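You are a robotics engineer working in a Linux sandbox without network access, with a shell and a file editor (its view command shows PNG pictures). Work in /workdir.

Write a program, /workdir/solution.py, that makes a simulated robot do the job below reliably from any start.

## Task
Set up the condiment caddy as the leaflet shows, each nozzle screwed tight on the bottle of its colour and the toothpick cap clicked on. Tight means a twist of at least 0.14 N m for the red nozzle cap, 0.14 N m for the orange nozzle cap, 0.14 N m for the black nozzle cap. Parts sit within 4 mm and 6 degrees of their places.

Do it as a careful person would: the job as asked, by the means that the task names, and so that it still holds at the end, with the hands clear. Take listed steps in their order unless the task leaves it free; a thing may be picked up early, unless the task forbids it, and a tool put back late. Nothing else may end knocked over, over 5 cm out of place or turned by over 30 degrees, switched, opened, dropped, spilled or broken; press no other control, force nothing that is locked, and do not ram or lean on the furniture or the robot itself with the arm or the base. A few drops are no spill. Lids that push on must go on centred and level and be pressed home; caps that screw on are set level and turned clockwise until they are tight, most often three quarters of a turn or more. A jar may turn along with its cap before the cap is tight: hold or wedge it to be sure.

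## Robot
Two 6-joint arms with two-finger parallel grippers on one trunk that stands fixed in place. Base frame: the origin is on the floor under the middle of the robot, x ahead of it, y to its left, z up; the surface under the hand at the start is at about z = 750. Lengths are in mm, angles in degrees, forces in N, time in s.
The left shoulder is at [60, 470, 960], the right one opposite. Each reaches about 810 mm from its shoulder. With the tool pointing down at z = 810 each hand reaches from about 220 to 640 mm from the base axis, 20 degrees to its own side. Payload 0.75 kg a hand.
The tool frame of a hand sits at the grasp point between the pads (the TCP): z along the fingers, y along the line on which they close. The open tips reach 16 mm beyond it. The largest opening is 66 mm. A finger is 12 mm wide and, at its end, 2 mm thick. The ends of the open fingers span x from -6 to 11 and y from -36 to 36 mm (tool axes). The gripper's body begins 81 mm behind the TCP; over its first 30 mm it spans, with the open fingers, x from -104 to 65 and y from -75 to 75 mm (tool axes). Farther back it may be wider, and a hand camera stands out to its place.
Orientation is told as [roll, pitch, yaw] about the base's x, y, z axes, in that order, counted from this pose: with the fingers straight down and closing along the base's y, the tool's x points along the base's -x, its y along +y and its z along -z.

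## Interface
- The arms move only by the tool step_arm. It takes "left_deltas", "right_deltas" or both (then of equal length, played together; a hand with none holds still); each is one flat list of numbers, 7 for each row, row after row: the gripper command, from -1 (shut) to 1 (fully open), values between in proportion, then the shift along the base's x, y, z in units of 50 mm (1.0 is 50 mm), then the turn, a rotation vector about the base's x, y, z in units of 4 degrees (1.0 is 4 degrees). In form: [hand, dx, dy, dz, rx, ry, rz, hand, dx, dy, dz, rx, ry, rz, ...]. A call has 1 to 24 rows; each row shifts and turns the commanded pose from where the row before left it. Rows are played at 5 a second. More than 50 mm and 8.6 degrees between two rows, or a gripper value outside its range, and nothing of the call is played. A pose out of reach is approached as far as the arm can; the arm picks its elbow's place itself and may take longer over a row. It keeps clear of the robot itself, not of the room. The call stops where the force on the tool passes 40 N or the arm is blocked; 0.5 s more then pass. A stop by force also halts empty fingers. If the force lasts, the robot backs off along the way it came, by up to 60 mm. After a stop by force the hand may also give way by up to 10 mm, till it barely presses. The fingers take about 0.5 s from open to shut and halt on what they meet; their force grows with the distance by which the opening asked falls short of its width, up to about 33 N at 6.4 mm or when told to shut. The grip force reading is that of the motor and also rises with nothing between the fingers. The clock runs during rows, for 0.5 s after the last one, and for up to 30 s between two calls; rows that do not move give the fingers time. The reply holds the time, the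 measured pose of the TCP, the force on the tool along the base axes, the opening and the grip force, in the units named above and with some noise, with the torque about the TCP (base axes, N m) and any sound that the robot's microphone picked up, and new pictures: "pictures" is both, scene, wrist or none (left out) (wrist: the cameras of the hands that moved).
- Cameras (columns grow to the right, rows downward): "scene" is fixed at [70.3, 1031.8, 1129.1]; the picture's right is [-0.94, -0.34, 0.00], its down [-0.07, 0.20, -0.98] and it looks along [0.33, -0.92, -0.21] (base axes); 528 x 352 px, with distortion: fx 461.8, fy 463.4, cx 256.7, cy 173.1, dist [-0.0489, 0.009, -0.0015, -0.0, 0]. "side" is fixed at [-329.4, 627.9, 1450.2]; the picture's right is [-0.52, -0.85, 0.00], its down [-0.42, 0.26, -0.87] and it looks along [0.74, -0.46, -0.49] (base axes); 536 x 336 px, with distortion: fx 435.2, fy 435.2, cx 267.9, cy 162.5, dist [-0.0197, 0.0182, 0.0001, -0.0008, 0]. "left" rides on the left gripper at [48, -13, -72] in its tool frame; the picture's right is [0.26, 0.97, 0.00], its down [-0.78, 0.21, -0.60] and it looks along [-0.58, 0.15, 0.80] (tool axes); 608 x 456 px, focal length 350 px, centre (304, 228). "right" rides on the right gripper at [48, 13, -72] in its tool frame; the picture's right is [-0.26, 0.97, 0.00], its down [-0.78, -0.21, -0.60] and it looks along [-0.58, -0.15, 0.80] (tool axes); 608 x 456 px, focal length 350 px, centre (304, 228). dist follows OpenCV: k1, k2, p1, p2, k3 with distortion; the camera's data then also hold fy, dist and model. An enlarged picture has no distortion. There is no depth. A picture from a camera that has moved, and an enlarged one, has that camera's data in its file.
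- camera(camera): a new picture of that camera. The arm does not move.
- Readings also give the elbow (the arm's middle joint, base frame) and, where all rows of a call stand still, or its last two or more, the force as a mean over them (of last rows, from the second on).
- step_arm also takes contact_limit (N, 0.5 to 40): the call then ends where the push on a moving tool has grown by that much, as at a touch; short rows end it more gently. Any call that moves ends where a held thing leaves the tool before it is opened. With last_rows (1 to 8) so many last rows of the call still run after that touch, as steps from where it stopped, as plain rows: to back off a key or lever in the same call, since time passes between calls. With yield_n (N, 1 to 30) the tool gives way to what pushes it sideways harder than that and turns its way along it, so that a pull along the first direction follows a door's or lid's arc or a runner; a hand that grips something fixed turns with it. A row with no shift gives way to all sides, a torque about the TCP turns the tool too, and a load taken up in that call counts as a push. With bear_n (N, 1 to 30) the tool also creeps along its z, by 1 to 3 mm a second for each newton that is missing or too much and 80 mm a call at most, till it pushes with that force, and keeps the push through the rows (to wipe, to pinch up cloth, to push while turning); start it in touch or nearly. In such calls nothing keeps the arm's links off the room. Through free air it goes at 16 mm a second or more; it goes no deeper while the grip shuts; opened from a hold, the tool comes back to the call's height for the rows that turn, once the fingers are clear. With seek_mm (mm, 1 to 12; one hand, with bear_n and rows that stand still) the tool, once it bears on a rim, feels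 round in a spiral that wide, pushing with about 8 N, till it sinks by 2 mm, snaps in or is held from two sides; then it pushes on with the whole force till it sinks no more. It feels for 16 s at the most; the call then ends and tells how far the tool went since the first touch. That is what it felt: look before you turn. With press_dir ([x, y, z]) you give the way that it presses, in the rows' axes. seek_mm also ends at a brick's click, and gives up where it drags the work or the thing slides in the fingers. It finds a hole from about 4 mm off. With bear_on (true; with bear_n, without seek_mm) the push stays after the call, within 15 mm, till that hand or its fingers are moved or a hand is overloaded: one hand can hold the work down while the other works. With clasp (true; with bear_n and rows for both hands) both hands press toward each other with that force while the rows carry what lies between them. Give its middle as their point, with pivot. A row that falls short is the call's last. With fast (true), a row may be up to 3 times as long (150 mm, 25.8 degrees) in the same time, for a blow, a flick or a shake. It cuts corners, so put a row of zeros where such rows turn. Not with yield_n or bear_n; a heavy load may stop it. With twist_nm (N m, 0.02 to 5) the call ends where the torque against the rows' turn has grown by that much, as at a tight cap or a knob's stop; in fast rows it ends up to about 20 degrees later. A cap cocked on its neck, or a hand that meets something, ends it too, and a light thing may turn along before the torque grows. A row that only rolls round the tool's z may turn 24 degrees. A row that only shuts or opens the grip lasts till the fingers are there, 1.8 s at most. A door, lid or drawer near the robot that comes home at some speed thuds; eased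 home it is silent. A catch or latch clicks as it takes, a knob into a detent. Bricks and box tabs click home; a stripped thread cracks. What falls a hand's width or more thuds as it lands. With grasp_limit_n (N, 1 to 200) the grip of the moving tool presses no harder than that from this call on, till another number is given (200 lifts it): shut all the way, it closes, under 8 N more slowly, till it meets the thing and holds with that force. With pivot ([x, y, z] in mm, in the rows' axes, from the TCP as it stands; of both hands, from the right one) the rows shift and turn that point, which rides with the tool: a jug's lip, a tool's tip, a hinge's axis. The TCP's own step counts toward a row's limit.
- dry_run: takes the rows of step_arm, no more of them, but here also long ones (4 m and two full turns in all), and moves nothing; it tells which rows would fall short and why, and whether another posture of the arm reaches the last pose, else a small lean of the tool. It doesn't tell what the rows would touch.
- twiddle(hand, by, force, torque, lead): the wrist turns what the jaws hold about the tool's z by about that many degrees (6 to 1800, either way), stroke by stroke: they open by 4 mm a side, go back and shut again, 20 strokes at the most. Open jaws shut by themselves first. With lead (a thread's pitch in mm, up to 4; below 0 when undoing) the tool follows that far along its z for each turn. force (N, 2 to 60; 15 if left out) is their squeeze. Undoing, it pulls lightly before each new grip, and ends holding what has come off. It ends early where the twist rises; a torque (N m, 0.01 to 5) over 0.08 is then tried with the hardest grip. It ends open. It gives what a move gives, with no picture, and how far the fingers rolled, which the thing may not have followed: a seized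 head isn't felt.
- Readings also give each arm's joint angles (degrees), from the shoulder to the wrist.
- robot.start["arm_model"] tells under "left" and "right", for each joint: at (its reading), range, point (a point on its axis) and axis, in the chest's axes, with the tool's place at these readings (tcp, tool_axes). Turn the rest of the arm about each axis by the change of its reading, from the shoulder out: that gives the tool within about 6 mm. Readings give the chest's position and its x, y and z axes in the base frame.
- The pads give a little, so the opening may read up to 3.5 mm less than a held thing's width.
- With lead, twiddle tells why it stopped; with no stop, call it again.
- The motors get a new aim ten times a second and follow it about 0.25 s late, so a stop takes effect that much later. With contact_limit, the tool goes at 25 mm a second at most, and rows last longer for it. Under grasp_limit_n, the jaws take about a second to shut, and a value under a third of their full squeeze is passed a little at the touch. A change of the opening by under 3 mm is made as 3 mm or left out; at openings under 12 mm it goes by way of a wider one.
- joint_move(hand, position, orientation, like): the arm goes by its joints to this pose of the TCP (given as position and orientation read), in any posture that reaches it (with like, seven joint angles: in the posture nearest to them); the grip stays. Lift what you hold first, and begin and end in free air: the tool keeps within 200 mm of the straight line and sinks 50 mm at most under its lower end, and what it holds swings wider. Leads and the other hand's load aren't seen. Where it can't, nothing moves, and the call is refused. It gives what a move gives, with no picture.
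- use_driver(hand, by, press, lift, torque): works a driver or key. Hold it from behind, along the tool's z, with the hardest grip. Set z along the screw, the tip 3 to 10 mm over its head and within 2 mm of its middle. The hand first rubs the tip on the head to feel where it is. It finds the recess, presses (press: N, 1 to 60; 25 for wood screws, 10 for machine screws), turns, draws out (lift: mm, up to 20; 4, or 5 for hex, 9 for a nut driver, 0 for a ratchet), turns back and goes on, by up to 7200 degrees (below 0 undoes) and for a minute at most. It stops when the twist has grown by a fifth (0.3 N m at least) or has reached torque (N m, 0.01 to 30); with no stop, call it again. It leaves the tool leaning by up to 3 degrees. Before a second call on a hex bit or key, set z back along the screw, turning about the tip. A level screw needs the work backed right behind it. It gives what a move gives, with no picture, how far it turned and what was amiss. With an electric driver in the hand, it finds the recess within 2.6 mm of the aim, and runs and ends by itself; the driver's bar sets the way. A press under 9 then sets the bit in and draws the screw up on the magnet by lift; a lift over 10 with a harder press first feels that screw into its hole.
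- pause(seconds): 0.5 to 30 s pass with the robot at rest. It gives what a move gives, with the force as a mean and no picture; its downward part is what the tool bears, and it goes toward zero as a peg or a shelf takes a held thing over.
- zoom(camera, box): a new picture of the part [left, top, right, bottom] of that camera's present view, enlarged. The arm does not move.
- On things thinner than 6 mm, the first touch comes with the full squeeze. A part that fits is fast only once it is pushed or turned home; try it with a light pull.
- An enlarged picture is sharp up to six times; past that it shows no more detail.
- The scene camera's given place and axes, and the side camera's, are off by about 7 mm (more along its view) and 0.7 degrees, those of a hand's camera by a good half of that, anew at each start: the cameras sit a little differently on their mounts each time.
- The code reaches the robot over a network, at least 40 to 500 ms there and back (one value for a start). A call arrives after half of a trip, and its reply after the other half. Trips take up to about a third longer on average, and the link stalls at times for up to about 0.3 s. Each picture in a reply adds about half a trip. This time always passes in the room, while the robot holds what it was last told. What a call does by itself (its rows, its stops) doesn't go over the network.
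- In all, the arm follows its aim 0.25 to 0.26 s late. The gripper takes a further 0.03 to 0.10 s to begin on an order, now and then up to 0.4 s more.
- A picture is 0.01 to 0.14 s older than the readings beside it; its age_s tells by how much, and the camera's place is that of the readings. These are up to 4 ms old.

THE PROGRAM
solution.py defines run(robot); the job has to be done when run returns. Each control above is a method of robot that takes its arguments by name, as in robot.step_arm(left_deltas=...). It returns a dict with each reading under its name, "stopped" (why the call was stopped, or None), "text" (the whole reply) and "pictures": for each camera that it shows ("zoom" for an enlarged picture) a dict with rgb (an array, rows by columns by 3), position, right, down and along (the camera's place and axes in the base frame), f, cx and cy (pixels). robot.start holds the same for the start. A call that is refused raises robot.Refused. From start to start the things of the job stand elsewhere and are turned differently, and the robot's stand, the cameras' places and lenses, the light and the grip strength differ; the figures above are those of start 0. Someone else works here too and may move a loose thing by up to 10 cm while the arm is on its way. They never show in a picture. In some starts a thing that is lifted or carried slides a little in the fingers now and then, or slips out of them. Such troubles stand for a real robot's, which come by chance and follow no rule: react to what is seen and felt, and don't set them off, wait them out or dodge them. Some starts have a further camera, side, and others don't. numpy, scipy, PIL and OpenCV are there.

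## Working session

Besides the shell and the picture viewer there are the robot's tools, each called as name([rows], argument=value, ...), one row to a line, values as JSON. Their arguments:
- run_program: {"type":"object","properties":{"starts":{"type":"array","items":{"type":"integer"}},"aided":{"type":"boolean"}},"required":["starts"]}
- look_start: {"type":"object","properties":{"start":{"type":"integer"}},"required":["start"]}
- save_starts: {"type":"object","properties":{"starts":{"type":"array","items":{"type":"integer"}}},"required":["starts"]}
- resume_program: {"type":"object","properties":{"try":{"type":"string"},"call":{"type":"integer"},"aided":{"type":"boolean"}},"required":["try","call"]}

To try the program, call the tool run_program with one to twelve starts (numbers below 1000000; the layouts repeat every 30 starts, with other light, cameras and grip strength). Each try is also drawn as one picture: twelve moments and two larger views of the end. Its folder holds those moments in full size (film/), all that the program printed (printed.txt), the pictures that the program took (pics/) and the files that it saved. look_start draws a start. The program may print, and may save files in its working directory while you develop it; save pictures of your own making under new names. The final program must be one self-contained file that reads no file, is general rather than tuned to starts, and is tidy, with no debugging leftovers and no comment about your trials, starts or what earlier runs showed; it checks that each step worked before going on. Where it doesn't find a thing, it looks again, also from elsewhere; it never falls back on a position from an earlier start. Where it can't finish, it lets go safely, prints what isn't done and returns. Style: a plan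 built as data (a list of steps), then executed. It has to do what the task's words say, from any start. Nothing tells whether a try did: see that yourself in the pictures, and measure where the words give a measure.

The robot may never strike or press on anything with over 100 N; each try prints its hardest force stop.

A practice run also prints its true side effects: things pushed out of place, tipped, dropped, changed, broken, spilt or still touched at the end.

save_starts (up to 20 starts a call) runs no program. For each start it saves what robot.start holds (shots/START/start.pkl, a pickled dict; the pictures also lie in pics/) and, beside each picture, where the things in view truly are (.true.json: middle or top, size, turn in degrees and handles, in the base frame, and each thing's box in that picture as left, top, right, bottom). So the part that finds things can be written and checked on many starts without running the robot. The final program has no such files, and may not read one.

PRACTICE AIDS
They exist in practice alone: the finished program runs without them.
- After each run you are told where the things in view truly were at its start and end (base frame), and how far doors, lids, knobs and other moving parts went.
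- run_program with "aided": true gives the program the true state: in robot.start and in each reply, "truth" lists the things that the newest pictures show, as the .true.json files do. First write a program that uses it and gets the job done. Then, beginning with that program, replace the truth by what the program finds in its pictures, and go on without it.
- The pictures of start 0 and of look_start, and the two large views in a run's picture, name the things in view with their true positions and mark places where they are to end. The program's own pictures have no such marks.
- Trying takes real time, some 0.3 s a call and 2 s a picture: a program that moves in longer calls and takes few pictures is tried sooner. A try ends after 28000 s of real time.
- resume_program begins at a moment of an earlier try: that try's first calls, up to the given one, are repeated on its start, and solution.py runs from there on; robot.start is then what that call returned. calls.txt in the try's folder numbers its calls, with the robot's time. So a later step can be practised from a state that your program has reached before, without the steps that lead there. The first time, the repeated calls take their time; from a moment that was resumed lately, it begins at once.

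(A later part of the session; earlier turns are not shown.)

```bash
cd /workdir; cat src/40_edges.py src/45_find.py
```

```text
# ---------------------------------------------------------------- fitting shapes to pictures

def unhidden(points, eye, placed, shrink=1.5):
    """Which points an eye sees past some shapes."""
    seen = np.ones(len(points), bool)
    for shape, T in placed:
        back = inverse(T)
        seen &= ~shape.hides(apply(back, points), apply(back, eye), shrink)
    return seen


class View:
    """A picture with its camera's pose and the things that stand in front of the camera."""

    def __init__(self, picture, camera, screens=(), gain=1.0):
        self.rgb = picture["rgb"]
        self.gain = gain
        self.image = cv2.GaussianBlur(self.rgb.astype(np.float32), (0, 0), 0.7)
        self.focal = picture["f"]
        self.centre = np.array([picture["cx"], picture["cy"]]) - 0.5
        self.size = np.array(self.rgb.shape[1::-1])
        self.camera = camera
        self.screens = list(screens)

    def project(self, points):
        """Pixels and depths of points in the base frame."""
        local = (points - self.camera[:3, 3]) @ self.camera[:3, :3]
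        depth = local[..., 2]
        return self.centre + self.focal * local[..., :2] / np.maximum(depth, 1)[..., None], depth

    def inside(self, pixels, margin=3):
        return ((pixels > margin) & (pixels < self.size - 1 - margin)).all(axis=-1)

    def clear(self, points, others=()):
        """Which points neither the hand nor the other things hide."""
        return unhidden(points, self.camera[:3, 3], [*self.screens, *others], -0.8)

    def blanked(self, mask, placed):
        for shape, T in placed:
            for solid in shape.solids:
                pixels, depth = self.project(apply(T, solid))
                if depth.max() > 20:
                    outline = cv2.convexHull(np.clip(pixels, -9000, 9000).astype(np.int32))
                    cv2.fillConvexPoly(mask, outline, 0)
                    cv2.polylines(mask, [outline], True, 0, 6)
        return mask

    def window(self):
        """Ones where the picture shows more than the hand's own fingers."""
        return self.blanked(np.pad(np.ones(self.size[::-1] - 4, np.uint8), 2), self.screens)

    def without(self, placed):
        """The same view with known things left out of its window."""
        view = copy.copy(self)
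        view.window = self.blanked(self.window.copy(), placed)
        return view

    def lines(self):
        """From 0 to 1: how clearly a thin bright line runs by each pixel."""
        light = np.log(self.image[..., 2] + 20)
        ridge = cv2.dilate(cv2.morphologyEx(light, cv2.MORPH_TOPHAT, np.ones((7, 7))), np.ones((3, 3)))
        return ridge ** 2 / (ridge ** 2 + 0.06)

    def greens(self):
        """The same view showing only what is green, without its grooves and glints."""
        red, green, blue = cv2.split(self.image * np.float32(self.gain))
        share = np.clip((green - red - np.maximum(blue - green, 0)) / (green + 20) / 0.12 - 0.35, 0, 1)
        view = copy.copy(self)
        view.image = cv2.merge([cv2.GaussianBlur(
            60 + 40 * cv2.morphologyEx(share, cv2.MORPH_CLOSE, np.ones((9, 9))), (0, 0), 0.7)] * 3)
        return view

    def colours(self, points, image=None):
        """The colours at a grid of points, and which of these are in view."""
        pixels, depth = self.project(points)
        seen = (lookup(self.window, pixels) > 0) & (depth > 20)
        return lookup(self.image, pixels) * self.gain if image is None else lookup(image, pixels), seen


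def lookup(image, pixels):
    pixels = pixels.astype(np.float32)
    return cv2.remap(image, pixels[..., 0], pixels[..., 1], cv2.INTER_LINEAR,
                     borderMode=cv2.BORDER_REPLICATE)


@dataclass
class Contour:
    """The lines of a shape that a view should show, as points."""
    points: np.ndarray
    pixels: np.ndarray
    across: np.ndarray
    slope: np.ndarray
    weight: np.ndarray
    outer: np.ndarray


def contour(view, shape, T, others=(), most=350):
    eye = apply(inverse(T), view.camera[:3, 3])
    rays = unit(eye - shape.points)
    left, right = (shape.left * rays).sum(1), (shape.right * rays).sum(1)
    outer = left * right < 0
    index = np.flatnonzero(outer | (shape.sharp & (left > 0.08) & (right > 0.08)))
    pixels, depth = view.project(apply(T, shape.points[index]))
    index = index[view.inside(pixels) & (depth > 20)]
    index = index[~shape.hides(shape.points[index], eye, 0.15)]
    index = index[view.clear(apply(T, shape.points[index]), others)]
    thinning = max(1.0, len(index) / most)
    index = index[np.arange(0, len(index) - 0.5, thinning).astype(int)]
    points = apply(T, shape.points[index])
    pixels, depth = view.project(points)
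    step = view.project(points + 0.01 * shape.tangents[index] @ T[:3, :3].T)[0] - pixels
    across = unit(step[:, ::-1] * [-1, 1])
    sideways = -(across * (pixels - view.centre)).sum(1)
    gradient = np.c_[across * view.focal, sideways] / depth[:, None] @ view.camera[:3, :3].T
    slope = np.c_[gradient, np.cross(points - apply(T, shape.middle), gradient)]
    weight = np.minimum(1, 100 * norm(step) * thinning / 5)
    return Contour(shape.points[index], pixels, across, slope, weight, outer[index])


def edges_across(view, lines, reach, count=6):
    """Offsets and strengths of the clearest edges that run beside each point of a contour."""
    offsets = np.arange(-reach - 1.5, reach + 1.6, 0.5)
    along = lines.across[:, None, ::-1] * [-1, 1]
    grid = lines.pixels[:, None] + offsets[None, :, None] * lines.across[:, None]
    before, middle, after = (lookup(view.image, grid + s * along) for s in (-1.3, 0, 1.3))
    values = (before + middle + after) / 3
    change = values[:, 2:] - values[:, :-2]
    size = np.sqrt((change ** 2).sum(2) + 3 * change.var(axis=2) * 3)
    lengthwise = norm(after - before)[:, 1:-1] / 2.6
    light = values[:, 1:-1].mean(2) + 40
    a, b, c = size[:, :-2], size[:, 1:-1], size[:, 2:]
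    contrast = np.maximum(b - 1.5 * lengthwise[:, 1:-1], 0) / light[:, 1:-1]
    strength = contrast ** 2 / (contrast ** 2 + 0.07 ** 2) * (1 + np.minimum(contrast, 0.3)) / 1.3
    strength *= (b > a) & (b >= c) & view.inside(grid[:, 2:-2], 1)
    place = offsets[2:-2] + 0.25 * (a - c) / np.minimum(a - 2 * b + c, -1e-6)
    best = np.argsort(-strength, axis=1)[:, :count]
    return np.take_along_axis(place, best, 1), np.take_along_axis(strength, best, 1)


@dataclass
class Fit:
    """support: the share of the expected lines that was found; amount: how much was expected."""
    pose: np.ndarray
    support: float = 0.0
    amount: float = 0.0
    information: np.ndarray = field(default_factory=lambda: np.zeros((6, 6)))


def freedom(xy, z=0.0, lean=0.0, yaw=0.0):
    """How far a pose may be off: shifts and turns along the base's axes."""
    return np.diag([xy, xy, z, lean, lean, yaw])


def search(slope, weight, places, strengths, rounds=6, count=500):
    """The change of pose, in units of its spread, that puts most lines on edges."""
    size = slope.shape[1]
    crowd = np.vstack([np.zeros(size), RANDOM.normal(size=(count, size))])
    reach = norm(slope)
    for level in range(rounds):
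        scale = 0.35 * 0.6 ** level
        width = np.maximum(scale * reach, 0.8)[:, None]
        ticks = np.linspace(-1, 1, 161) * (3 * reach[:, None] + 3)
        table = (strengths[:, None] * np.exp(
            -0.5 * ((ticks[..., None] - places[:, None]) / width[..., None]) ** 2)).max(axis=2)
        column = np.clip(np.rint(80 + 80 * (crowd @ slope.T) / ticks[:, -1]), 0, 160).astype(int)
        score = table[np.arange(len(slope)), column] @ weight / weight.sum()
        order = np.argsort(0.004 * (crowd ** 2).sum(1) - score)
        best = crowd[order[:40]]
        parents = best[RANDOM.integers(40, size=count)]
        spread = scale * RANDOM.uniform(0.2, 1.2, (count, 1))
        crowd = np.vstack([best, parents + spread * RANDOM.normal(size=(count, size))])
    return crowd[0]


def fit(views, shape, T, spread, others=(), passes=(1.0, 0.25, 0.0, 0.0), blur=0.25, worth=np.inf):
    """Moves a shape, within the given spread, until its lines lie on the pictures' edges.

    worth: as how many independent measurements a picture counts at the most
    """
    views = [*views, *(view.greens for view in views if shape is BUNDLE)]
    spread = spread[:, norm(spread.T) > 0]
    total, result = np.zeros(spread.shape[1]), Fit(T)
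    for share in passes:
        found = [(view, contour(view, shape, T, others)) for view in views]
        found = [(view, lines) for view, lines in found if len(lines.weight) > 5]
        if not found:
            return Fit(T)
        slope = np.vstack([lines.slope for _, lines in found])
        weight = np.concatenate([lines.weight * np.where(lines.outer, 1, 0.6) for _, lines in found])
        moved = slope @ spread
        reach = np.clip(np.ceil(2.5 * share * np.percentile(norm(moved), 80)), 4, 60)
        places, strengths = (np.vstack(part) for part in
                             zip(*[edges_across(view, lines, reach) for view, lines in found]))
        change = np.zeros_like(total)
        if share:
            change = share * search(moved * share, weight, places, strengths)
        noise = np.hypot(0.45, blur * norm(slope[:, :3]))
        for width in (2.5, 1.8, 1.3, 1.0, 1.0):
            miss = (places - (moved @ change)[:, None]) / noise[:, None]
            match = strengths * np.exp(-0.5 * (miss / (1.3 * width)) ** 2)
            k = match.argmax(axis=1)[:, None]
            match, miss = (np.take_along_axis(x, k, 1)[:, 0] for x in (match, miss))
            trust = weight * match / noise ** 2 * min(1, worth * len(found) / weight.sum())
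            change += np.linalg.solve(moved.T @ (moved * trust[:, None]) + np.eye(len(total)),
                                      moved.T @ (trust * miss * noise) - total - change)
        total += change
        step = spread @ change
        T = shifted(turned(T, rot(step[3:]), apply(T, shape.middle)), step[:3])
        result = Fit(T, weight @ match / weight.sum(), weight.sum(),
                     slope.T @ (slope * trust[:, None]))
    return result


# ---------------------------------------------------------------- finding things

TABLE_COLOUR = np.array([125, 95, 66])
COLOURS = {  # in shade, in bright light, and how closely the hue keeps to that
    "wood": ((88, 59, 33), (200, 160, 155), 0.08), "beech": ((160, 117, 62), (220, 184, 134), 0.06),
    "pale": ((135, 130, 100), (255, 255, 245), 0.07), "grey": ((34, 31, 27), (218, 222, 223), 0.06),
    "relish": ((70, 84, 28), (125, 140, 90), 0.09), "teal": ((37, 67, 52), (116, 196, 160), 0.13),
    "green": ((17, 40, 19), (97, 167, 108), 0.16), "sky": ((53, 62, 66), (173, 217, 242), 0.09),
    "blue": ((24, 31, 53), (89, 139, 236), 0.18), "brown": ((32, 20, 14), (130, 62, 24), 0.065),
    "red": ((54, 8, 1), (243, 91, 75), 0.17), "orange": ((73, 28, 1), (255, 160, 66), 0.18),
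    "black": ((17, 9, 4), (50, 46, 44), 0.1), "paper": ((110, 98, 76), (200, 204, 215), 0.05)}
CELL = 4.0
TABLE_SIZE = np.array([700, 1004])


def likeness(rgb, colour):
    """From 0 to 1: how well balanced pixels match a colour, in whatever light."""
    dark, bright, hue = COLOURS[colour]
    axes = np.float32([[1 / hue, 0, 1.6], [-1 / hue, -1 / hue, 1.6], [0, 1 / hue, 1.6]])
    dark, bright, shade = (np.log(np.float32(x) + 8) @ axes for x in (dark, bright, rgb))
    shade, track = shade - dark, bright - dark
    shade -= np.clip(shade @ track / (track @ track), 0, 1)[..., None] * track
    return np.exp(-np.einsum("...i,...i", shade, shade) / 4)


def vote(views, points, colour, others=None):
    """The share of the views that show a colour at each of a grid of points, and their number."""
    total, count = np.zeros(points.shape[:2]), np.zeros(points.shape[:2])
    for view in views:
        rgb, seen = view.colours(points, view.lines if colour == "line" else None)
        if others is not None:
            seen &= view.clear(points[0], others)
        total[seen] += rgb[seen] if colour == "line" else likeness(rgb[seen], colour)
        count += seen
    return total / (count + 0.6), count


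def table_grid(low, high, z=0.0):
    xs, ys = (np.arange(a, b, CELL) for a, b in zip(low, high))
    return np.stack([*np.meshgrid(xs, ys), np.full((len(ys), len(xs)), TABLE + z)], -1)


def outskirts(thing, T):
    """Points on the table around a thing."""
    points = apply(T, thing.shape.corners)
    points = points[points[:, 2] < points[:, 2].min() + 45]
    ways = ring(0, 1)[::6] @ rz(heading(T[:3, 0])).T
    return (points[(points @ ways.T).argmax(axis=0)] + 16 * ways) * (1 - UP)


def proposals(views, thing, rests, area, allowed, count=12):
    """The poses on the table at which the views best show a thing's colours."""
    grid, found = table_grid(*area), []

    @functools.cache
    def layer(colour, z):
        return np.float32(vote(views, grid + z * UP, colour)[0])

    def share(colour, points):
        return sum(cv2.warpAffine(
            layer(colour, 6 * round(z / 6)), np.array([[1, 0, -x / CELL], [0, 1, -y / CELL]]),
            grid.shape[1::-1], flags=cv2.INTER_NEAREST) for x, y, z in points) / len(points)

    for rest in rests:
        period = thing.period if rest[2, 2] > 0.99 else 2 * np.pi
        step = np.clip(12 / thing.shape.radius, 4 * DEG, 15 * DEG)
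        yaws = np.arange(-35 * DEG, 35 * DEG, step) if thing.shape is LEAFLET else np.arange(0, period or step, step)
        for yaw in yaws:
            T = pose(rz(yaw)) @ rest
            around = outskirts(thing, T)
            score = allowed * np.sqrt(share("wood", around))
            for colour, points in thing.paint.items():
                points = apply(T, points)
                contrast = share(colour, points) - 0.6 * share(colour, around + np.median(points[:, 2]) * UP)
                score *= np.maximum(contrast, 0.01) ** (1 / len(thing.paint))
            for _ in range(3):
                _, peak, _, (column, row) = cv2.minMaxLoc(score)
                found.append((peak, shifted(T, grid[row, column])))
                cv2.circle(score, (column, row), 6, 0, -1)
    chosen = []
    for peak, T in sorted(found, key=lambda item: -item[0]):
        ends = apply(T, [thing.shape.low, thing.shape.high] if thing.period else
                     [thing.shape.low * UP, thing.shape.high * UP])
        if len(chosen) < count and peak > 0.4 * (chosen[0][0] if chosen else 0.1) and all(
                norm(ends - old).max() > 0.35 * thing.shape.radius for _, _, old in chosen):
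            chosen.append((peak, T, ends))
    return [T for _, T, _ in chosen]


def painted(views, thing, T, others):
    """How well the views show a thing's colours at a pose, and what share of it they can see."""
    votes = [vote(views, apply(T, points)[None], colour, others) for colour, points in thing.paint.items()]
    return (np.mean([(share * (count + 0.6)).sum() / (count.sum() + 0.5) for share, count in votes]),
            np.mean([count.mean() for _, count in votes]))


def clearest(views, thing, T, others, count):
    """The views that show most of a thing, from different sides."""
    points, chosen = apply(T, thing.shape.skin), []
    merit = {}
    for view in views:
        pixels, depth = view.project(points)
        seen = view.inside(pixels) & (depth > 20)
        if seen.any():
            merit[view] = view.clear(points[seen], others).sum() / np.sqrt(depth[seen].mean())
    while merit and len(chosen) < count:
        chosen.append(max(merit, key=merit.get))
        del merit[chosen[-1]]
        for view in merit:
            apart = angle(*(v.camera[:3, 3] - points.mean(axis=0) for v in (view, chosen[-1])))
            merit[view] *= min(1, 0.6 + apart)
    return chosen


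def loose(thing, T, xy, yaw):
    """The freedom of a thing that rests on something level."""
    return freedom(xy, 0, 0, yaw if thing.period or abs(T[2, 2]) < 0.99 else 0)


def best_supported(rig, views, thing, poses, reach=5.0):
    """The pose, near one of these, that the views bear out best, with its merit from 0 to 1."""
    others, best = rig.placed([thing]), (0.0, None)
    for T in poses:
        spread = loose(thing, T, reach, np.clip(2 * reach / thing.shape.radius, 3 * DEG, 18 * DEG))
        found = fit(clearest(views, thing, T, others, 4), thing.shape, T, spread, others, blur=0.6)
        merit = found.support * np.sqrt(painted(views, thing, found.pose, others)[0])
        best = max(best, (merit, found.pose), key=lambda item: item[0])
        if merit > 0.5:
            break
    return best


def detect(rig, views, thing, rests, area=None):
    """Searches the table, or a part of it, for a thing."""
    area = rig.table if area is None else area
    grid = table_grid(*area)
    cells = grid.reshape(-1, 3)
    known = Obstacles([(shape, T) for shape, T in [*rig.room.items(), *rig.placed([thing])]
                       if shape is not RACK or thing.topple is not None])
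    allowed = (rig.inside_table(cells) > 0) & (known.gaps(cells + 14 * UP, floor=False) > 8)
    unexplained = [view.without(rig.placed([thing])) for view in views]
    poses = proposals(unexplained, thing, rests, area, np.float32(allowed).reshape(grid.shape[:2]))
    return best_supported(rig, views, thing, poses, max(5, thing.shape.radius / 18))


def table_corners(views):
    """The near right and the far left corner of the table."""
    grid = table_grid((120, -720), (700, 620))

    def edges(axis):
        total, count, step = 0, 0, 2.5 * np.eye(3)[axis]
        for view in views:
            (a, seen), (b, _) = view.colours(grid + step), view.colours(grid - step)
            change = norm(cv2.blur(np.log((a + 8) / (b + 8)), (15, 1) if axis else (1, 15)))
            total, count = total + seen * change ** 2 / (change ** 2 + 0.04), count + seen
        return cv2.blur(total / (count + 0.5), (1, 3) if axis else (3, 1))

    width = round(TABLE_SIZE[1] / CELL)
    sides = edges(1)[:, 25:].mean(axis=1)
    rows = np.arange(width) + (sides[:-width] + sides[width:]).argmax()
    wood = vote(views, grid[rows], "wood")[0].mean(axis=0)
    front = edges(0)[rows].mean(axis=0) + np.convolve(wood, np.repeat([1, 0, -1], [12, 1, 12]) / 20, "same")
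    corner = grid[rows[0], 12 + front[12:70].argmax(), :2]
    return corner, corner + TABLE_SIZE
```

```bash
cd /workdir; cat src/50_motion.py src/60_calibrate.py
```

```text
# ---------------------------------------------------------------- moving without collisions

class Obstacles:
    """Rounded boxes and balls to keep clear of, and the table."""

    def __init__(self, placed, balls=None, leeway=0.0):
        blocks = np.vstack([shape.blocks for shape, _ in placed])
        frames = np.array([T for shape, T in placed for _ in shape.blocks])
        self.axes = frames[:, :3, :3]
        self.middles = frames[:, :3, 3] + np.einsum("bij,bj->bi", self.axes, blocks[:, :3])
        self.sizes = norm(blocks[:, 3:6])
        self.corners = blocks[:, 6:]
        self.halves = blocks[:, 3:6] - self.corners * [1, 1, 0]
        self.balls, self.leeway = balls, leeway

    def gaps(self, centres, radii=0.0, floor=True):
        """The free space around each ball."""
        gaps = centres[:, 2] - TABLE if floor else np.full(len(centres), 99.0)
        low, high = centres.min(axis=0), centres.max(axis=0)
        near = norm(self.middles - np.clip(self.middles, low, high)) < self.sizes + 80
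        if near.any():
            local = (centres - self.middles[near, None]) @ self.axes[near]
            out = abs(local) - self.halves[near, None]
            x, y, z = out[..., 0], out[..., 1], out[..., 2]
            flat = (np.hypot(np.maximum(x, 0), np.maximum(y, 0)) + np.minimum(np.maximum(x, y), 0)
                    - self.corners[near])
            solid = np.hypot(np.maximum(flat, 0), np.maximum(z, 0)) + np.minimum(np.maximum(flat, z), 0)
            gaps = np.minimum(gaps, solid.min(axis=0))
        if self.balls is not None:
            others, sizes = self.balls
            near = norm(others - np.clip(others, low, high)) < sizes + 80
            if near.any():
                apart = norm(centres - others[near, None]) - sizes[near, None]
                gaps = np.minimum(gaps, apart.min(axis=0))
        return gaps - radii + self.leeway


def between(arm, a, b, hold=None):
    """Joint angles along a move; a held thing tips no more than it has to."""
    if hold is None:
        span = norm(arm.tool(b)[:3, 3] - arm.tool(a)[:3, 3])
        return list(np.linspace(a, b, 2 + int(max(span / 18, abs(b - a).max() / (3.5 * DEG))))[1:])
    path, loose = [a], between(arm, a, b)
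    first, last = ((arm.tool(q) @ hold)[:3, 2] for q in (a, b))
    for k, q in enumerate(loose, 1):
        T = arm.tool(q)
        wanted = unit(first + (last - first) * k / len(loose))
        q = arm.joints(turned(T, swing((T @ hold)[:3, 2], wanted), T[:3, 3] - HAND * T[:3, 2]), True)
        if q is None or abs(q - path[-1]).max() > 14 * DEG:
            return None
        path.append(q)
    return path[1:]


def straight(arm, A, B, step=8.0):
    """Joint angles along a straight move of the tool, or None."""
    turn = norm(rotvec(B[:3, :3] @ A[:3, :3].T))
    count = 1 + int(max(norm(B[:3, 3] - A[:3, 3]) / step, turn / (4 * DEG)))
    path = [arm.joints(blend(A, B, t), True) for t in np.linspace(0, 1, count + 1)]
    if any(q is None for q in path) or abs(np.diff(path, axis=0)).max() > 20 * DEG:
        return None
    return path[1:]


class Rig:
    """The robot and what is known of the things around it."""

    def __init__(self, robot):
        self.robot = robot
        self.arms = [Arm(name, robot.start) for name in ("left", "right")]
        self.things = catalogue()
        self.room = {DECK: np.eye(4), WALL: pose(p=(0, -600, 0))}
        self.unknown = NOT_YET_SEEN
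        self.table = None
        self.leeway = 0.0
        self.bumps = self.snaps = 0
        self.reply = robot.start

    def other(self, arm):
        return self.arms[1 - self.arms.index(arm)]

    def placed(self, but=()):
        adrift = [rider for thing in self.things.values() if thing.pose is None
                  for rider in self.riders(thing)]
        return [(thing.shape, thing.pose) for thing in self.things.values()
                if thing not in adrift and thing not in but]

    def holder(self, thing):
        return next((arm for arm in self.arms if arm.load is thing), None)

    def riders(self, thing):
        """A thing and all that is seated on it."""
        return [thing] + [rider for other in self.things.values()
                          if other.base is thing and other.seated for rider in self.riders(other)]

    def move(self, thing, T):
        """Notes a new pose of a thing, and so of all that is seated on it."""
        thing.pose = T
        if thing.seated:
            thing.on_base = inverse(thing.base.pose) @ T
        for rider in self.riders(thing)[1:]:
            rider.pose = rider.base.pose @ rider.on_base

    def forget(self, thing):
        if thing.pose is not None:
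            thing.last_seen, thing.pose, thing.seated = thing.pose, None, False

    def inside_table(self, points):
        """How far points lie inside the table's edges."""
        return np.minimum(points[:, :2] - self.table[0], self.table[1] - points[:, :2]).min(axis=1)

    def obstacles(self, arm=None, but=()):
        """Everything but some things and their riders; for an arm, the other arm too."""
        balls = None
        if arm is not None:
            other = self.other(arm)
            centres, radii = other.balls(other.q, other.opening)
            keep = (radii > 0) | (np.arange(len(radii)) % 7 == 0)
            balls = centres[keep], radii[keep] + 30
            but = (*but, arm.load)
        but = [rider for thing in but if thing for rider in self.riders(thing)]
        return Obstacles([*self.room.items(), *self.unknown, *self.placed(but)], balls, self.leeway)

    def call(self, control, **arguments):
        try:
            self.reply = getattr(self.robot, control)(**arguments)
        except self.robot.Refused as refusal:
            raise Trouble(f"a call was refused: {refusal}") from refusal
        self.snaps += bool(re.search("heard.*(snap|click)", self.reply["text"]))
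        for arm in self.arms:
            arm.read(self.reply)
            if arm.load is not None:
                self.move(arm.load, arm.tool() @ arm.hold)
        return self.reply

    def send(self, arm, commands, **options):
        """Plays one row for each commanded pose; returns why it was stopped, if it was."""
        for k in range(0, len(commands), 24):
            batch, rows = commands[k:k + 24], []
            for A, B in zip([arm.command, *batch], batch):
                rows += [2 * arm.grip / WIDEST - 1, *(B[:3, 3] - A[:3, 3]) / 50,
                         *rotvec(B[:3, :3] @ A[:3, :3].T) / (4 * DEG)]
            reply = self.call("step_arm", **{arm.name + "_deltas": list(map(float, rows))}, **options)
            arm.command = batch[-1]
            stopped = reply["stopped"] or ("out of reach" in reply["text"] and "out of reach")
            if stopped:
                arm.restart()
                self.bumps += bool(re.search("force|blocked", stopped))
            if arm.load is not None and not arm.holds(arm.grasp.width):
                raise Lost(arm.load)
            if stopped:
                return stopped
        return None

    def play(self, arm, path, speed=200.0, rest=0, **options):
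        """Moves through joint angles at an even pace, then rests for some rows."""
        rises = abs(np.diff([q[1] for q in (arm.aim, *path)]))
        poses = [arm.command, *map(arm.command_for, path)]
        lengths = [max(norm(B[:3, 3] - A[:3, 3]) / (speed / 5),
                       norm(rotvec(B[:3, :3] @ A[:3, :3].T)) / (8 * DEG * min(1, speed / 100)),
                       rise / arm.shoulder_pace(q) * (1 + self.bumps / 2), 1e-6)
                   for A, B, q, rise in zip(poses, poses[1:], path, rises)]
        marks = np.r_[0, np.cumsum(lengths)]
        ticks = np.linspace(0, marks[-1], 2 + int(marks[-1]))[1:]
        places = np.interp(ticks, marks, np.arange(len(poses)))
        commands = [blend(poses[k], poses[k + 1], t - k)
                    for t in places for k in [min(int(t), len(poses) - 2)]]
        return self.send(arm, commands + commands[-1:] * rest, **options)

    def open(self, arm, width, **options):
        arm.grip = float(np.clip(width, 0, WIDEST))
        self.send(arm, [arm.command], **options)

    def gap(self, arm, q, obstacles, opening=None, load=None, hold=None):
        """The least free space around an arm and what it holds."""
        centres, radii = arm.balls(q, arm.opening if opening is None else opening)
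        if load is not None:
            skin = apply(arm.tool(q) @ hold, load.shape.skin)
            centres, radii = np.vstack([centres, skin]), np.r_[radii, np.zeros(len(skin))]
        return obstacles.gaps(centres, radii).min()

    def route(self, arm, goal):
        """A clear way to joint angles: direct, or by postures that are tried at random."""
        obstacles, start = self.obstacles(arm), arm.aim
        hold = arm.hold if arm.load is not None else None

        def gap(q):
            return self.gap(arm, q, obstacles, max(arm.opening, arm.grip), arm.load, hold)

        ends = [(arm.tool(q)[:3, 3], gap(q)) for q in (start, goal)]

        def leg(a, b, margin):
            path = between(arm, a, b, hold)
            for k in RANDOM.permutation(len(path or [])):
                here = arm.tool(path[k])[:3, 3]
                needed = min([margin] + [room - 2 + 0.15 * norm(here - end) for end, room in ends])
                if gap(path[k]) < needed:
                    return None
            return path

        def wander(q, reach, stray):
            T = arm.tool(q)
            inward = unit((arm.shoulder - T[:3, 3]) * (1 - UP))
            shift = RANDOM.uniform(0.2, 1) * UP + RANDOM.uniform() ** 2 * inward + RANDOM.normal(0, stray, 3)
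            turn = RANDOM.normal(0, stray, 3) * (UP + 0.4 * (1 - UP) * (hold is None))
            return arm.joints(shifted(turned(T, rot(turn), T[:3, 3]), reach * shift))

        direct = leg(start, goal, 22)
        if direct:
            return direct
        trees = [[start]], [[goal]]
        for attempt in range(900):
            margin, mine, theirs = max(22 - attempt / 25, 7), trees[attempt % 2], trees[1 - attempt % 2]
            way = mine[RANDOM.integers(len(mine)) if attempt % 4 > 1 and attempt > 30 else 0]
            via = wander(way[-1], RANDOM.uniform(30, min(60 + 5 * attempt, 280)), min(0.15 + attempt / 150, 0.6))
            step = via is not None and leg(way[-1], via, margin)
            if step:
                mine.append(way + step)
                for other in sorted(theirs, key=lambda other: norm(other[-1] - via))[:3]:
                    across = leg(via, other[-1], margin)
                    if across:
                        path = mine[-1] + across[:-1] + other[::-1]
                        return path[::-1][1:] if attempt % 2 else path[1:]
        return None

    def travel(self, arm, goal, rest=4):
        path = None if goal is None else self.route(arm, goal)
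        if path is None:
            raise Trouble(f"the {arm.name} arm finds no clear way")
        stopped = self.play(arm, path, 160 if arm.load else 230, rest)
        if stopped:
            raise Trouble(f"the {arm.name} arm was stopped: {stopped}")

    def glide(self, arm, T, speed=80.0, rest=0, **options):
        """A straight move from where the tool was last sent."""
        path = straight(arm, arm.tool(arm.aim), T)
        if path is None:
            raise Trouble(f"the {arm.name} arm cannot reach")
        return self.play(arm, path, speed, rest, **options)

    def learn(self, arm, gain=1.0):
        """Corrects later commands by how far the joints have come to rest from their aim."""
        arm.bias = arm.bias + gain * np.clip(arm.aim - arm.q, -4 * DEG, 4 * DEG)

    def settle(self, arm, T, back, tolerance, point=(0, 0, 0), tries=3, room=np.inf):
        """Brings a point that rides on the tool to its place; returns how far it is off.

        After a miss it backs off and comes in again, so that friction acts the same way;
        but not once it has run past its place by more than there is room.
        """
        stopped = self.glide(arm, T, 35, 1)
        q, far = arm.aim, arm.joints(shifted(T, back), True)
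        for attempt in range(tries + 1):
            if stopped:
                raise Trouble(f"the {arm.name} arm was stopped: {stopped}")
            miss = apply(arm.tool(), point) - apply(T, point)
            short = miss @ unit(back)
            if attempt and norm(miss) > 10:
                arm.restart()
                raise Trouble(f"something holds the {arm.name} hand back")
            if (attempt == tries or far is None or -short > room
                    or norm(miss - 0.55 * short * unit(back)) < tolerance):
                return miss
            self.learn(arm, 0.9 - 0.2 * attempt)
            side = np.where(far - q > -0.05 * DEG, 1, -1)
            self.play(arm, [q + side * np.maximum(abs(far - q), 0.4 * DEG)], 120)
            stopped = self.play(arm, [q], 35, 1)

    @contextlib.contextmanager
    def lenient(self, leeway):
        """Lets plans come nearer to things and to the arms' limits."""
        before, self.leeway = self.leeway, max(leeway, self.leeway)
        for arm in self.arms:
            arm.straining = True
        try:
            yield
        finally:
            self.leeway = before
            for arm in self.arms:
                arm.straining = before > 0

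    def snap(self, arm, points=None):
        """A new view through a hand's camera, enlarged to show these points if any are given."""
        if points is None:
            picture = self.robot.camera(camera=arm.name)["pictures"][arm.name]
        else:
            picture = self.robot.zoom(camera=arm.name, box=arm.frame(points))["pictures"]["zoom"]
        tool = arm.tool(arm.joints_at(picture))
        other = self.other(arm)
        view = View(picture, tool @ arm.mount, arm.fingers(tool, arm.opening), arm.gain)
        if view.project(other.tool()[:3, 3])[1] > 60 and norm(other.tool()[:3, 3] - tool[:3, 3]) < 450:
            view.screens += [*other.fingers(other.tool(), other.opening), (PALM, other.tool())]
        return view


# ---------------------------------------------------------------- calibrating on the caddy

ERROR_SPREAD = np.r_[np.array([1.5, 1.5, 2, 3, 3, 3]) * DEG, [3] * 3, [0.4 * DEG] * 3,
                     [3] * 3, [0.8 * DEG] * 3]


def tool_axes(azimuth, tilt, lean=0.0, spin=0.0):
    """The tool pointing down, then tipped outward along an azimuth."""
    return rz(azimuth) @ ry(-tilt) @ rx(lean) @ TOOL_DOWN @ rz(spin)


def aimed(arm, target, distance, axes):
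    """Joint angles that show a point a little above the middle of the hand's picture."""
    ray = axes @ arm.mount[:3, :3] @ unit(np.array([0, -0.18, 1]))
    return arm.joints(pose(axes, target - distance * ray - axes @ arm.mount[:3, 3]))


def viewpoints(rig, arm, target, distances, count, wide=1.0, room=30):
    """Random clear postures from which the hand's camera is turned to a point."""
    obstacles, found = rig.obstacles(arm), []
    outward = heading(target - arm.shoulder)
    for _ in range(count * 15):
        axes = tool_axes(outward + wide * RANDOM.uniform(-60, 60) * DEG,
                         RANDOM.uniform(-35, 35) * DEG, wide * RANDOM.uniform(-25, 25) * DEG)
        q = aimed(arm, target, RANDOM.uniform(*distances), axes)
        if q is not None and rig.gap(arm, q, obstacles, None, arm.load, arm.hold) > room:
            found.append(q)
            if len(found) == count:
                break
    return found


def park(rig, arm):
    """Moves an arm out of the other's way."""
    place = arm.shoulder + [270, -30 * arm.side, 110]
    q = arm.joints(pose(tool_axes(0, 0), place))
    if abs(q - arm.aim).max() > 2 * DEG:
        rig.travel(arm, q, 0)


def caddy_candidates(view):
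    """Poses at which the picture shows dark pockets in a bright top, laid out as the caddy's."""
    cell, half = 3.0, 56
    xs, ys = np.arange(120, 860, cell), np.arange(-520, 320, cell)
    plane = np.stack([*np.meshgrid(xs, ys), np.full((len(ys), len(xs)), TABLE + CADDY_TOP)], -1)
    light = np.log(lookup(view.image, view.project(plane)[0])[..., :2].sum(2) + 20)
    detail = np.clip(light - cv2.GaussianBlur(light, (0, 0), 6), -0.25, 0.25)
    drawn = np.zeros((2 * half + 1,) * 2, np.float32)
    for x, y, *size in [(0, 0, 135, 80, 0), *POCKETS.values()]:
        corners = ring(0, *size, x=x, y=y)[:, :2] / cell + half
        cv2.fillPoly(drawn, [(corners * 8).astype(np.int32)], float(size[0] == 135), shift=3)
    drawn -= cv2.GaussianBlur(drawn, (0, 0), 4)
    found = []
    for yaw, scale in itertools.product(range(0, 360, 5), (0.94, 1, 1.06)):
        turn = cv2.getRotationMatrix2D((half, half), -yaw, scale)
        match = cv2.matchTemplate(detail, cv2.warpAffine(drawn, turn, drawn.shape), cv2.TM_CCORR)
        _, score, _, (column, row) = cv2.minMaxLoc(match)
        top = plane[row + half, column + half]
        top = top + (top - view.camera[:3, 3]) * (1 / scale - 1)
        found.append((score / scale, pose(rz(yaw * DEG), top - CADDY_TOP * UP)))
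    return [T for _, T in sorted(found, key=lambda item: -item[0])[:5]]


def sight_caddy(view, guess, spread):
    """The caddy's pose as one picture alone shows it."""
    best = fit([view], CADDY, guess, spread) if guess is not None else Fit(None)
    if best.support < 0.5:
        best = max([best] + [fit([view], CADDY, T, freedom(5, 9, 2.5 * DEG, 2.5 * DEG))
                             for T in caddy_candidates(view)], key=lambda found: found.support)
    if best.support > 0.25:
        best = fit([view], CADDY, best.pose, freedom(3, 4, DEG, DEG), passes=(0.4, 0, 0), blur=0)
    return best


def adjust(rig, sightings, state):
    """Finds the caddy's place and both arms' errors from what the cameras saw of the caddy."""
    spread = np.r_[500, 500, 10, ERROR_SPREAD, ERROR_SPREAD]

    def adopt(x):
        rig.things["caddy"].pose = pose(rz(x[2]), (x[0], x[1], TABLE))
        for arm, errors in zip(rig.arms, x[3:].reshape(2, -1)):
            arm.set_errors(errors)

    def residuals(scaled):
        adopt(scaled * spread)
        caddy, out = rig.things["caddy"].pose, [scaled]
        for arm, q, seen, weights in sightings:
            T = arm.tool(q) @ arm.mount @ seen
            miss = weights @ np.r_[apply(T, CADDY.middle) - apply(caddy, CADDY.middle),
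                                   rotvec(T[:3, :3] @ caddy[:3, :3].T)]
            out.append(miss / (1 + miss @ miss / 30) ** 0.25)
        return np.concatenate(out)

    state = least_squares(residuals, state / spread, max_nfev=12).x * spread
    adopt(state)
    return state


def calibrate(rig, count=8):
    """Looks at the caddy from many sides with each hand; returns the views."""
    caddy, sightings, shots, state = rig.things["caddy"], [], [], None
    floor = np.diag([0.25] * 3 + [0.05 * DEG] * 3) ** 2
    for arm in rig.arms[::-1]:
        park(rig, rig.other(arm))
        used = []
        for _ in range(2 * count):
            if caddy.pose is None:
                target = np.array([490, -100, TABLE]) + RANDOM.normal(0, 8, 3) * len(shots) * (1 - UP)
                choices = viewpoints(rig, arm, target, (400, 460), 20, 0.4)
                q = max(choices, key=lambda q: -(arm.tool(q) @ arm.mount)[2, 2])
            else:
                choices = viewpoints(rig, arm, caddy.middle, (240, 400), 40, min(1, 0.4 + len(used) / 3))
                q = max(choices, key=lambda q: min(
                    norm((q - old) * [2, 1.5, 1.5, 1, 1, 0.6]) for old in used or [-q]))
            rig.travel(arm, q, 6)
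            view = rig.snap(arm)
            q = arm.joints(view.camera @ inverse(arm.mount))
            q = arm.q if q is None else q
            shots.append((arm, q, view))
            doubt = 1 / (1 + len(used))
            seen = sight_caddy(view, caddy.pose, freedom(14, 10, 2.5 * DEG, 2.5 * DEG) * doubt)
            if seen.support < 0.4:
                continue
            used.append(q)
            weights = np.linalg.cholesky(np.linalg.inv(
                4 * np.linalg.inv(seen.information + 1e-6 * np.eye(6)) + floor)).T
            sightings.append((arm, q, inverse(view.camera) @ seen.pose, weights))
            if state is None:
                state = np.r_[seen.pose[:2, 3], heading(seen.pose[:3, 0]), np.zeros(36)]
            state = adjust(rig, sightings, state)
            if len(used) == count:
                break
        if len(used) < 4:
            raise Trouble("the caddy is not to be seen")
    for arm, q, view in shots:
        view.camera, view.screens = arm.tool(q) @ arm.mount, arm.fingers(arm.tool(q), arm.opening)
    for arm in rig.arms:
        around = [view.colours(apply(caddy.pose, ring(0, 170))[None]) for by, _, view in shots if by is arm]
        arm.gain *= TABLE_COLOUR / np.median(np.vstack([rgb[seen] for rgb, seen in around]), axis=0)
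    return [view for _, _, view in shots]
```

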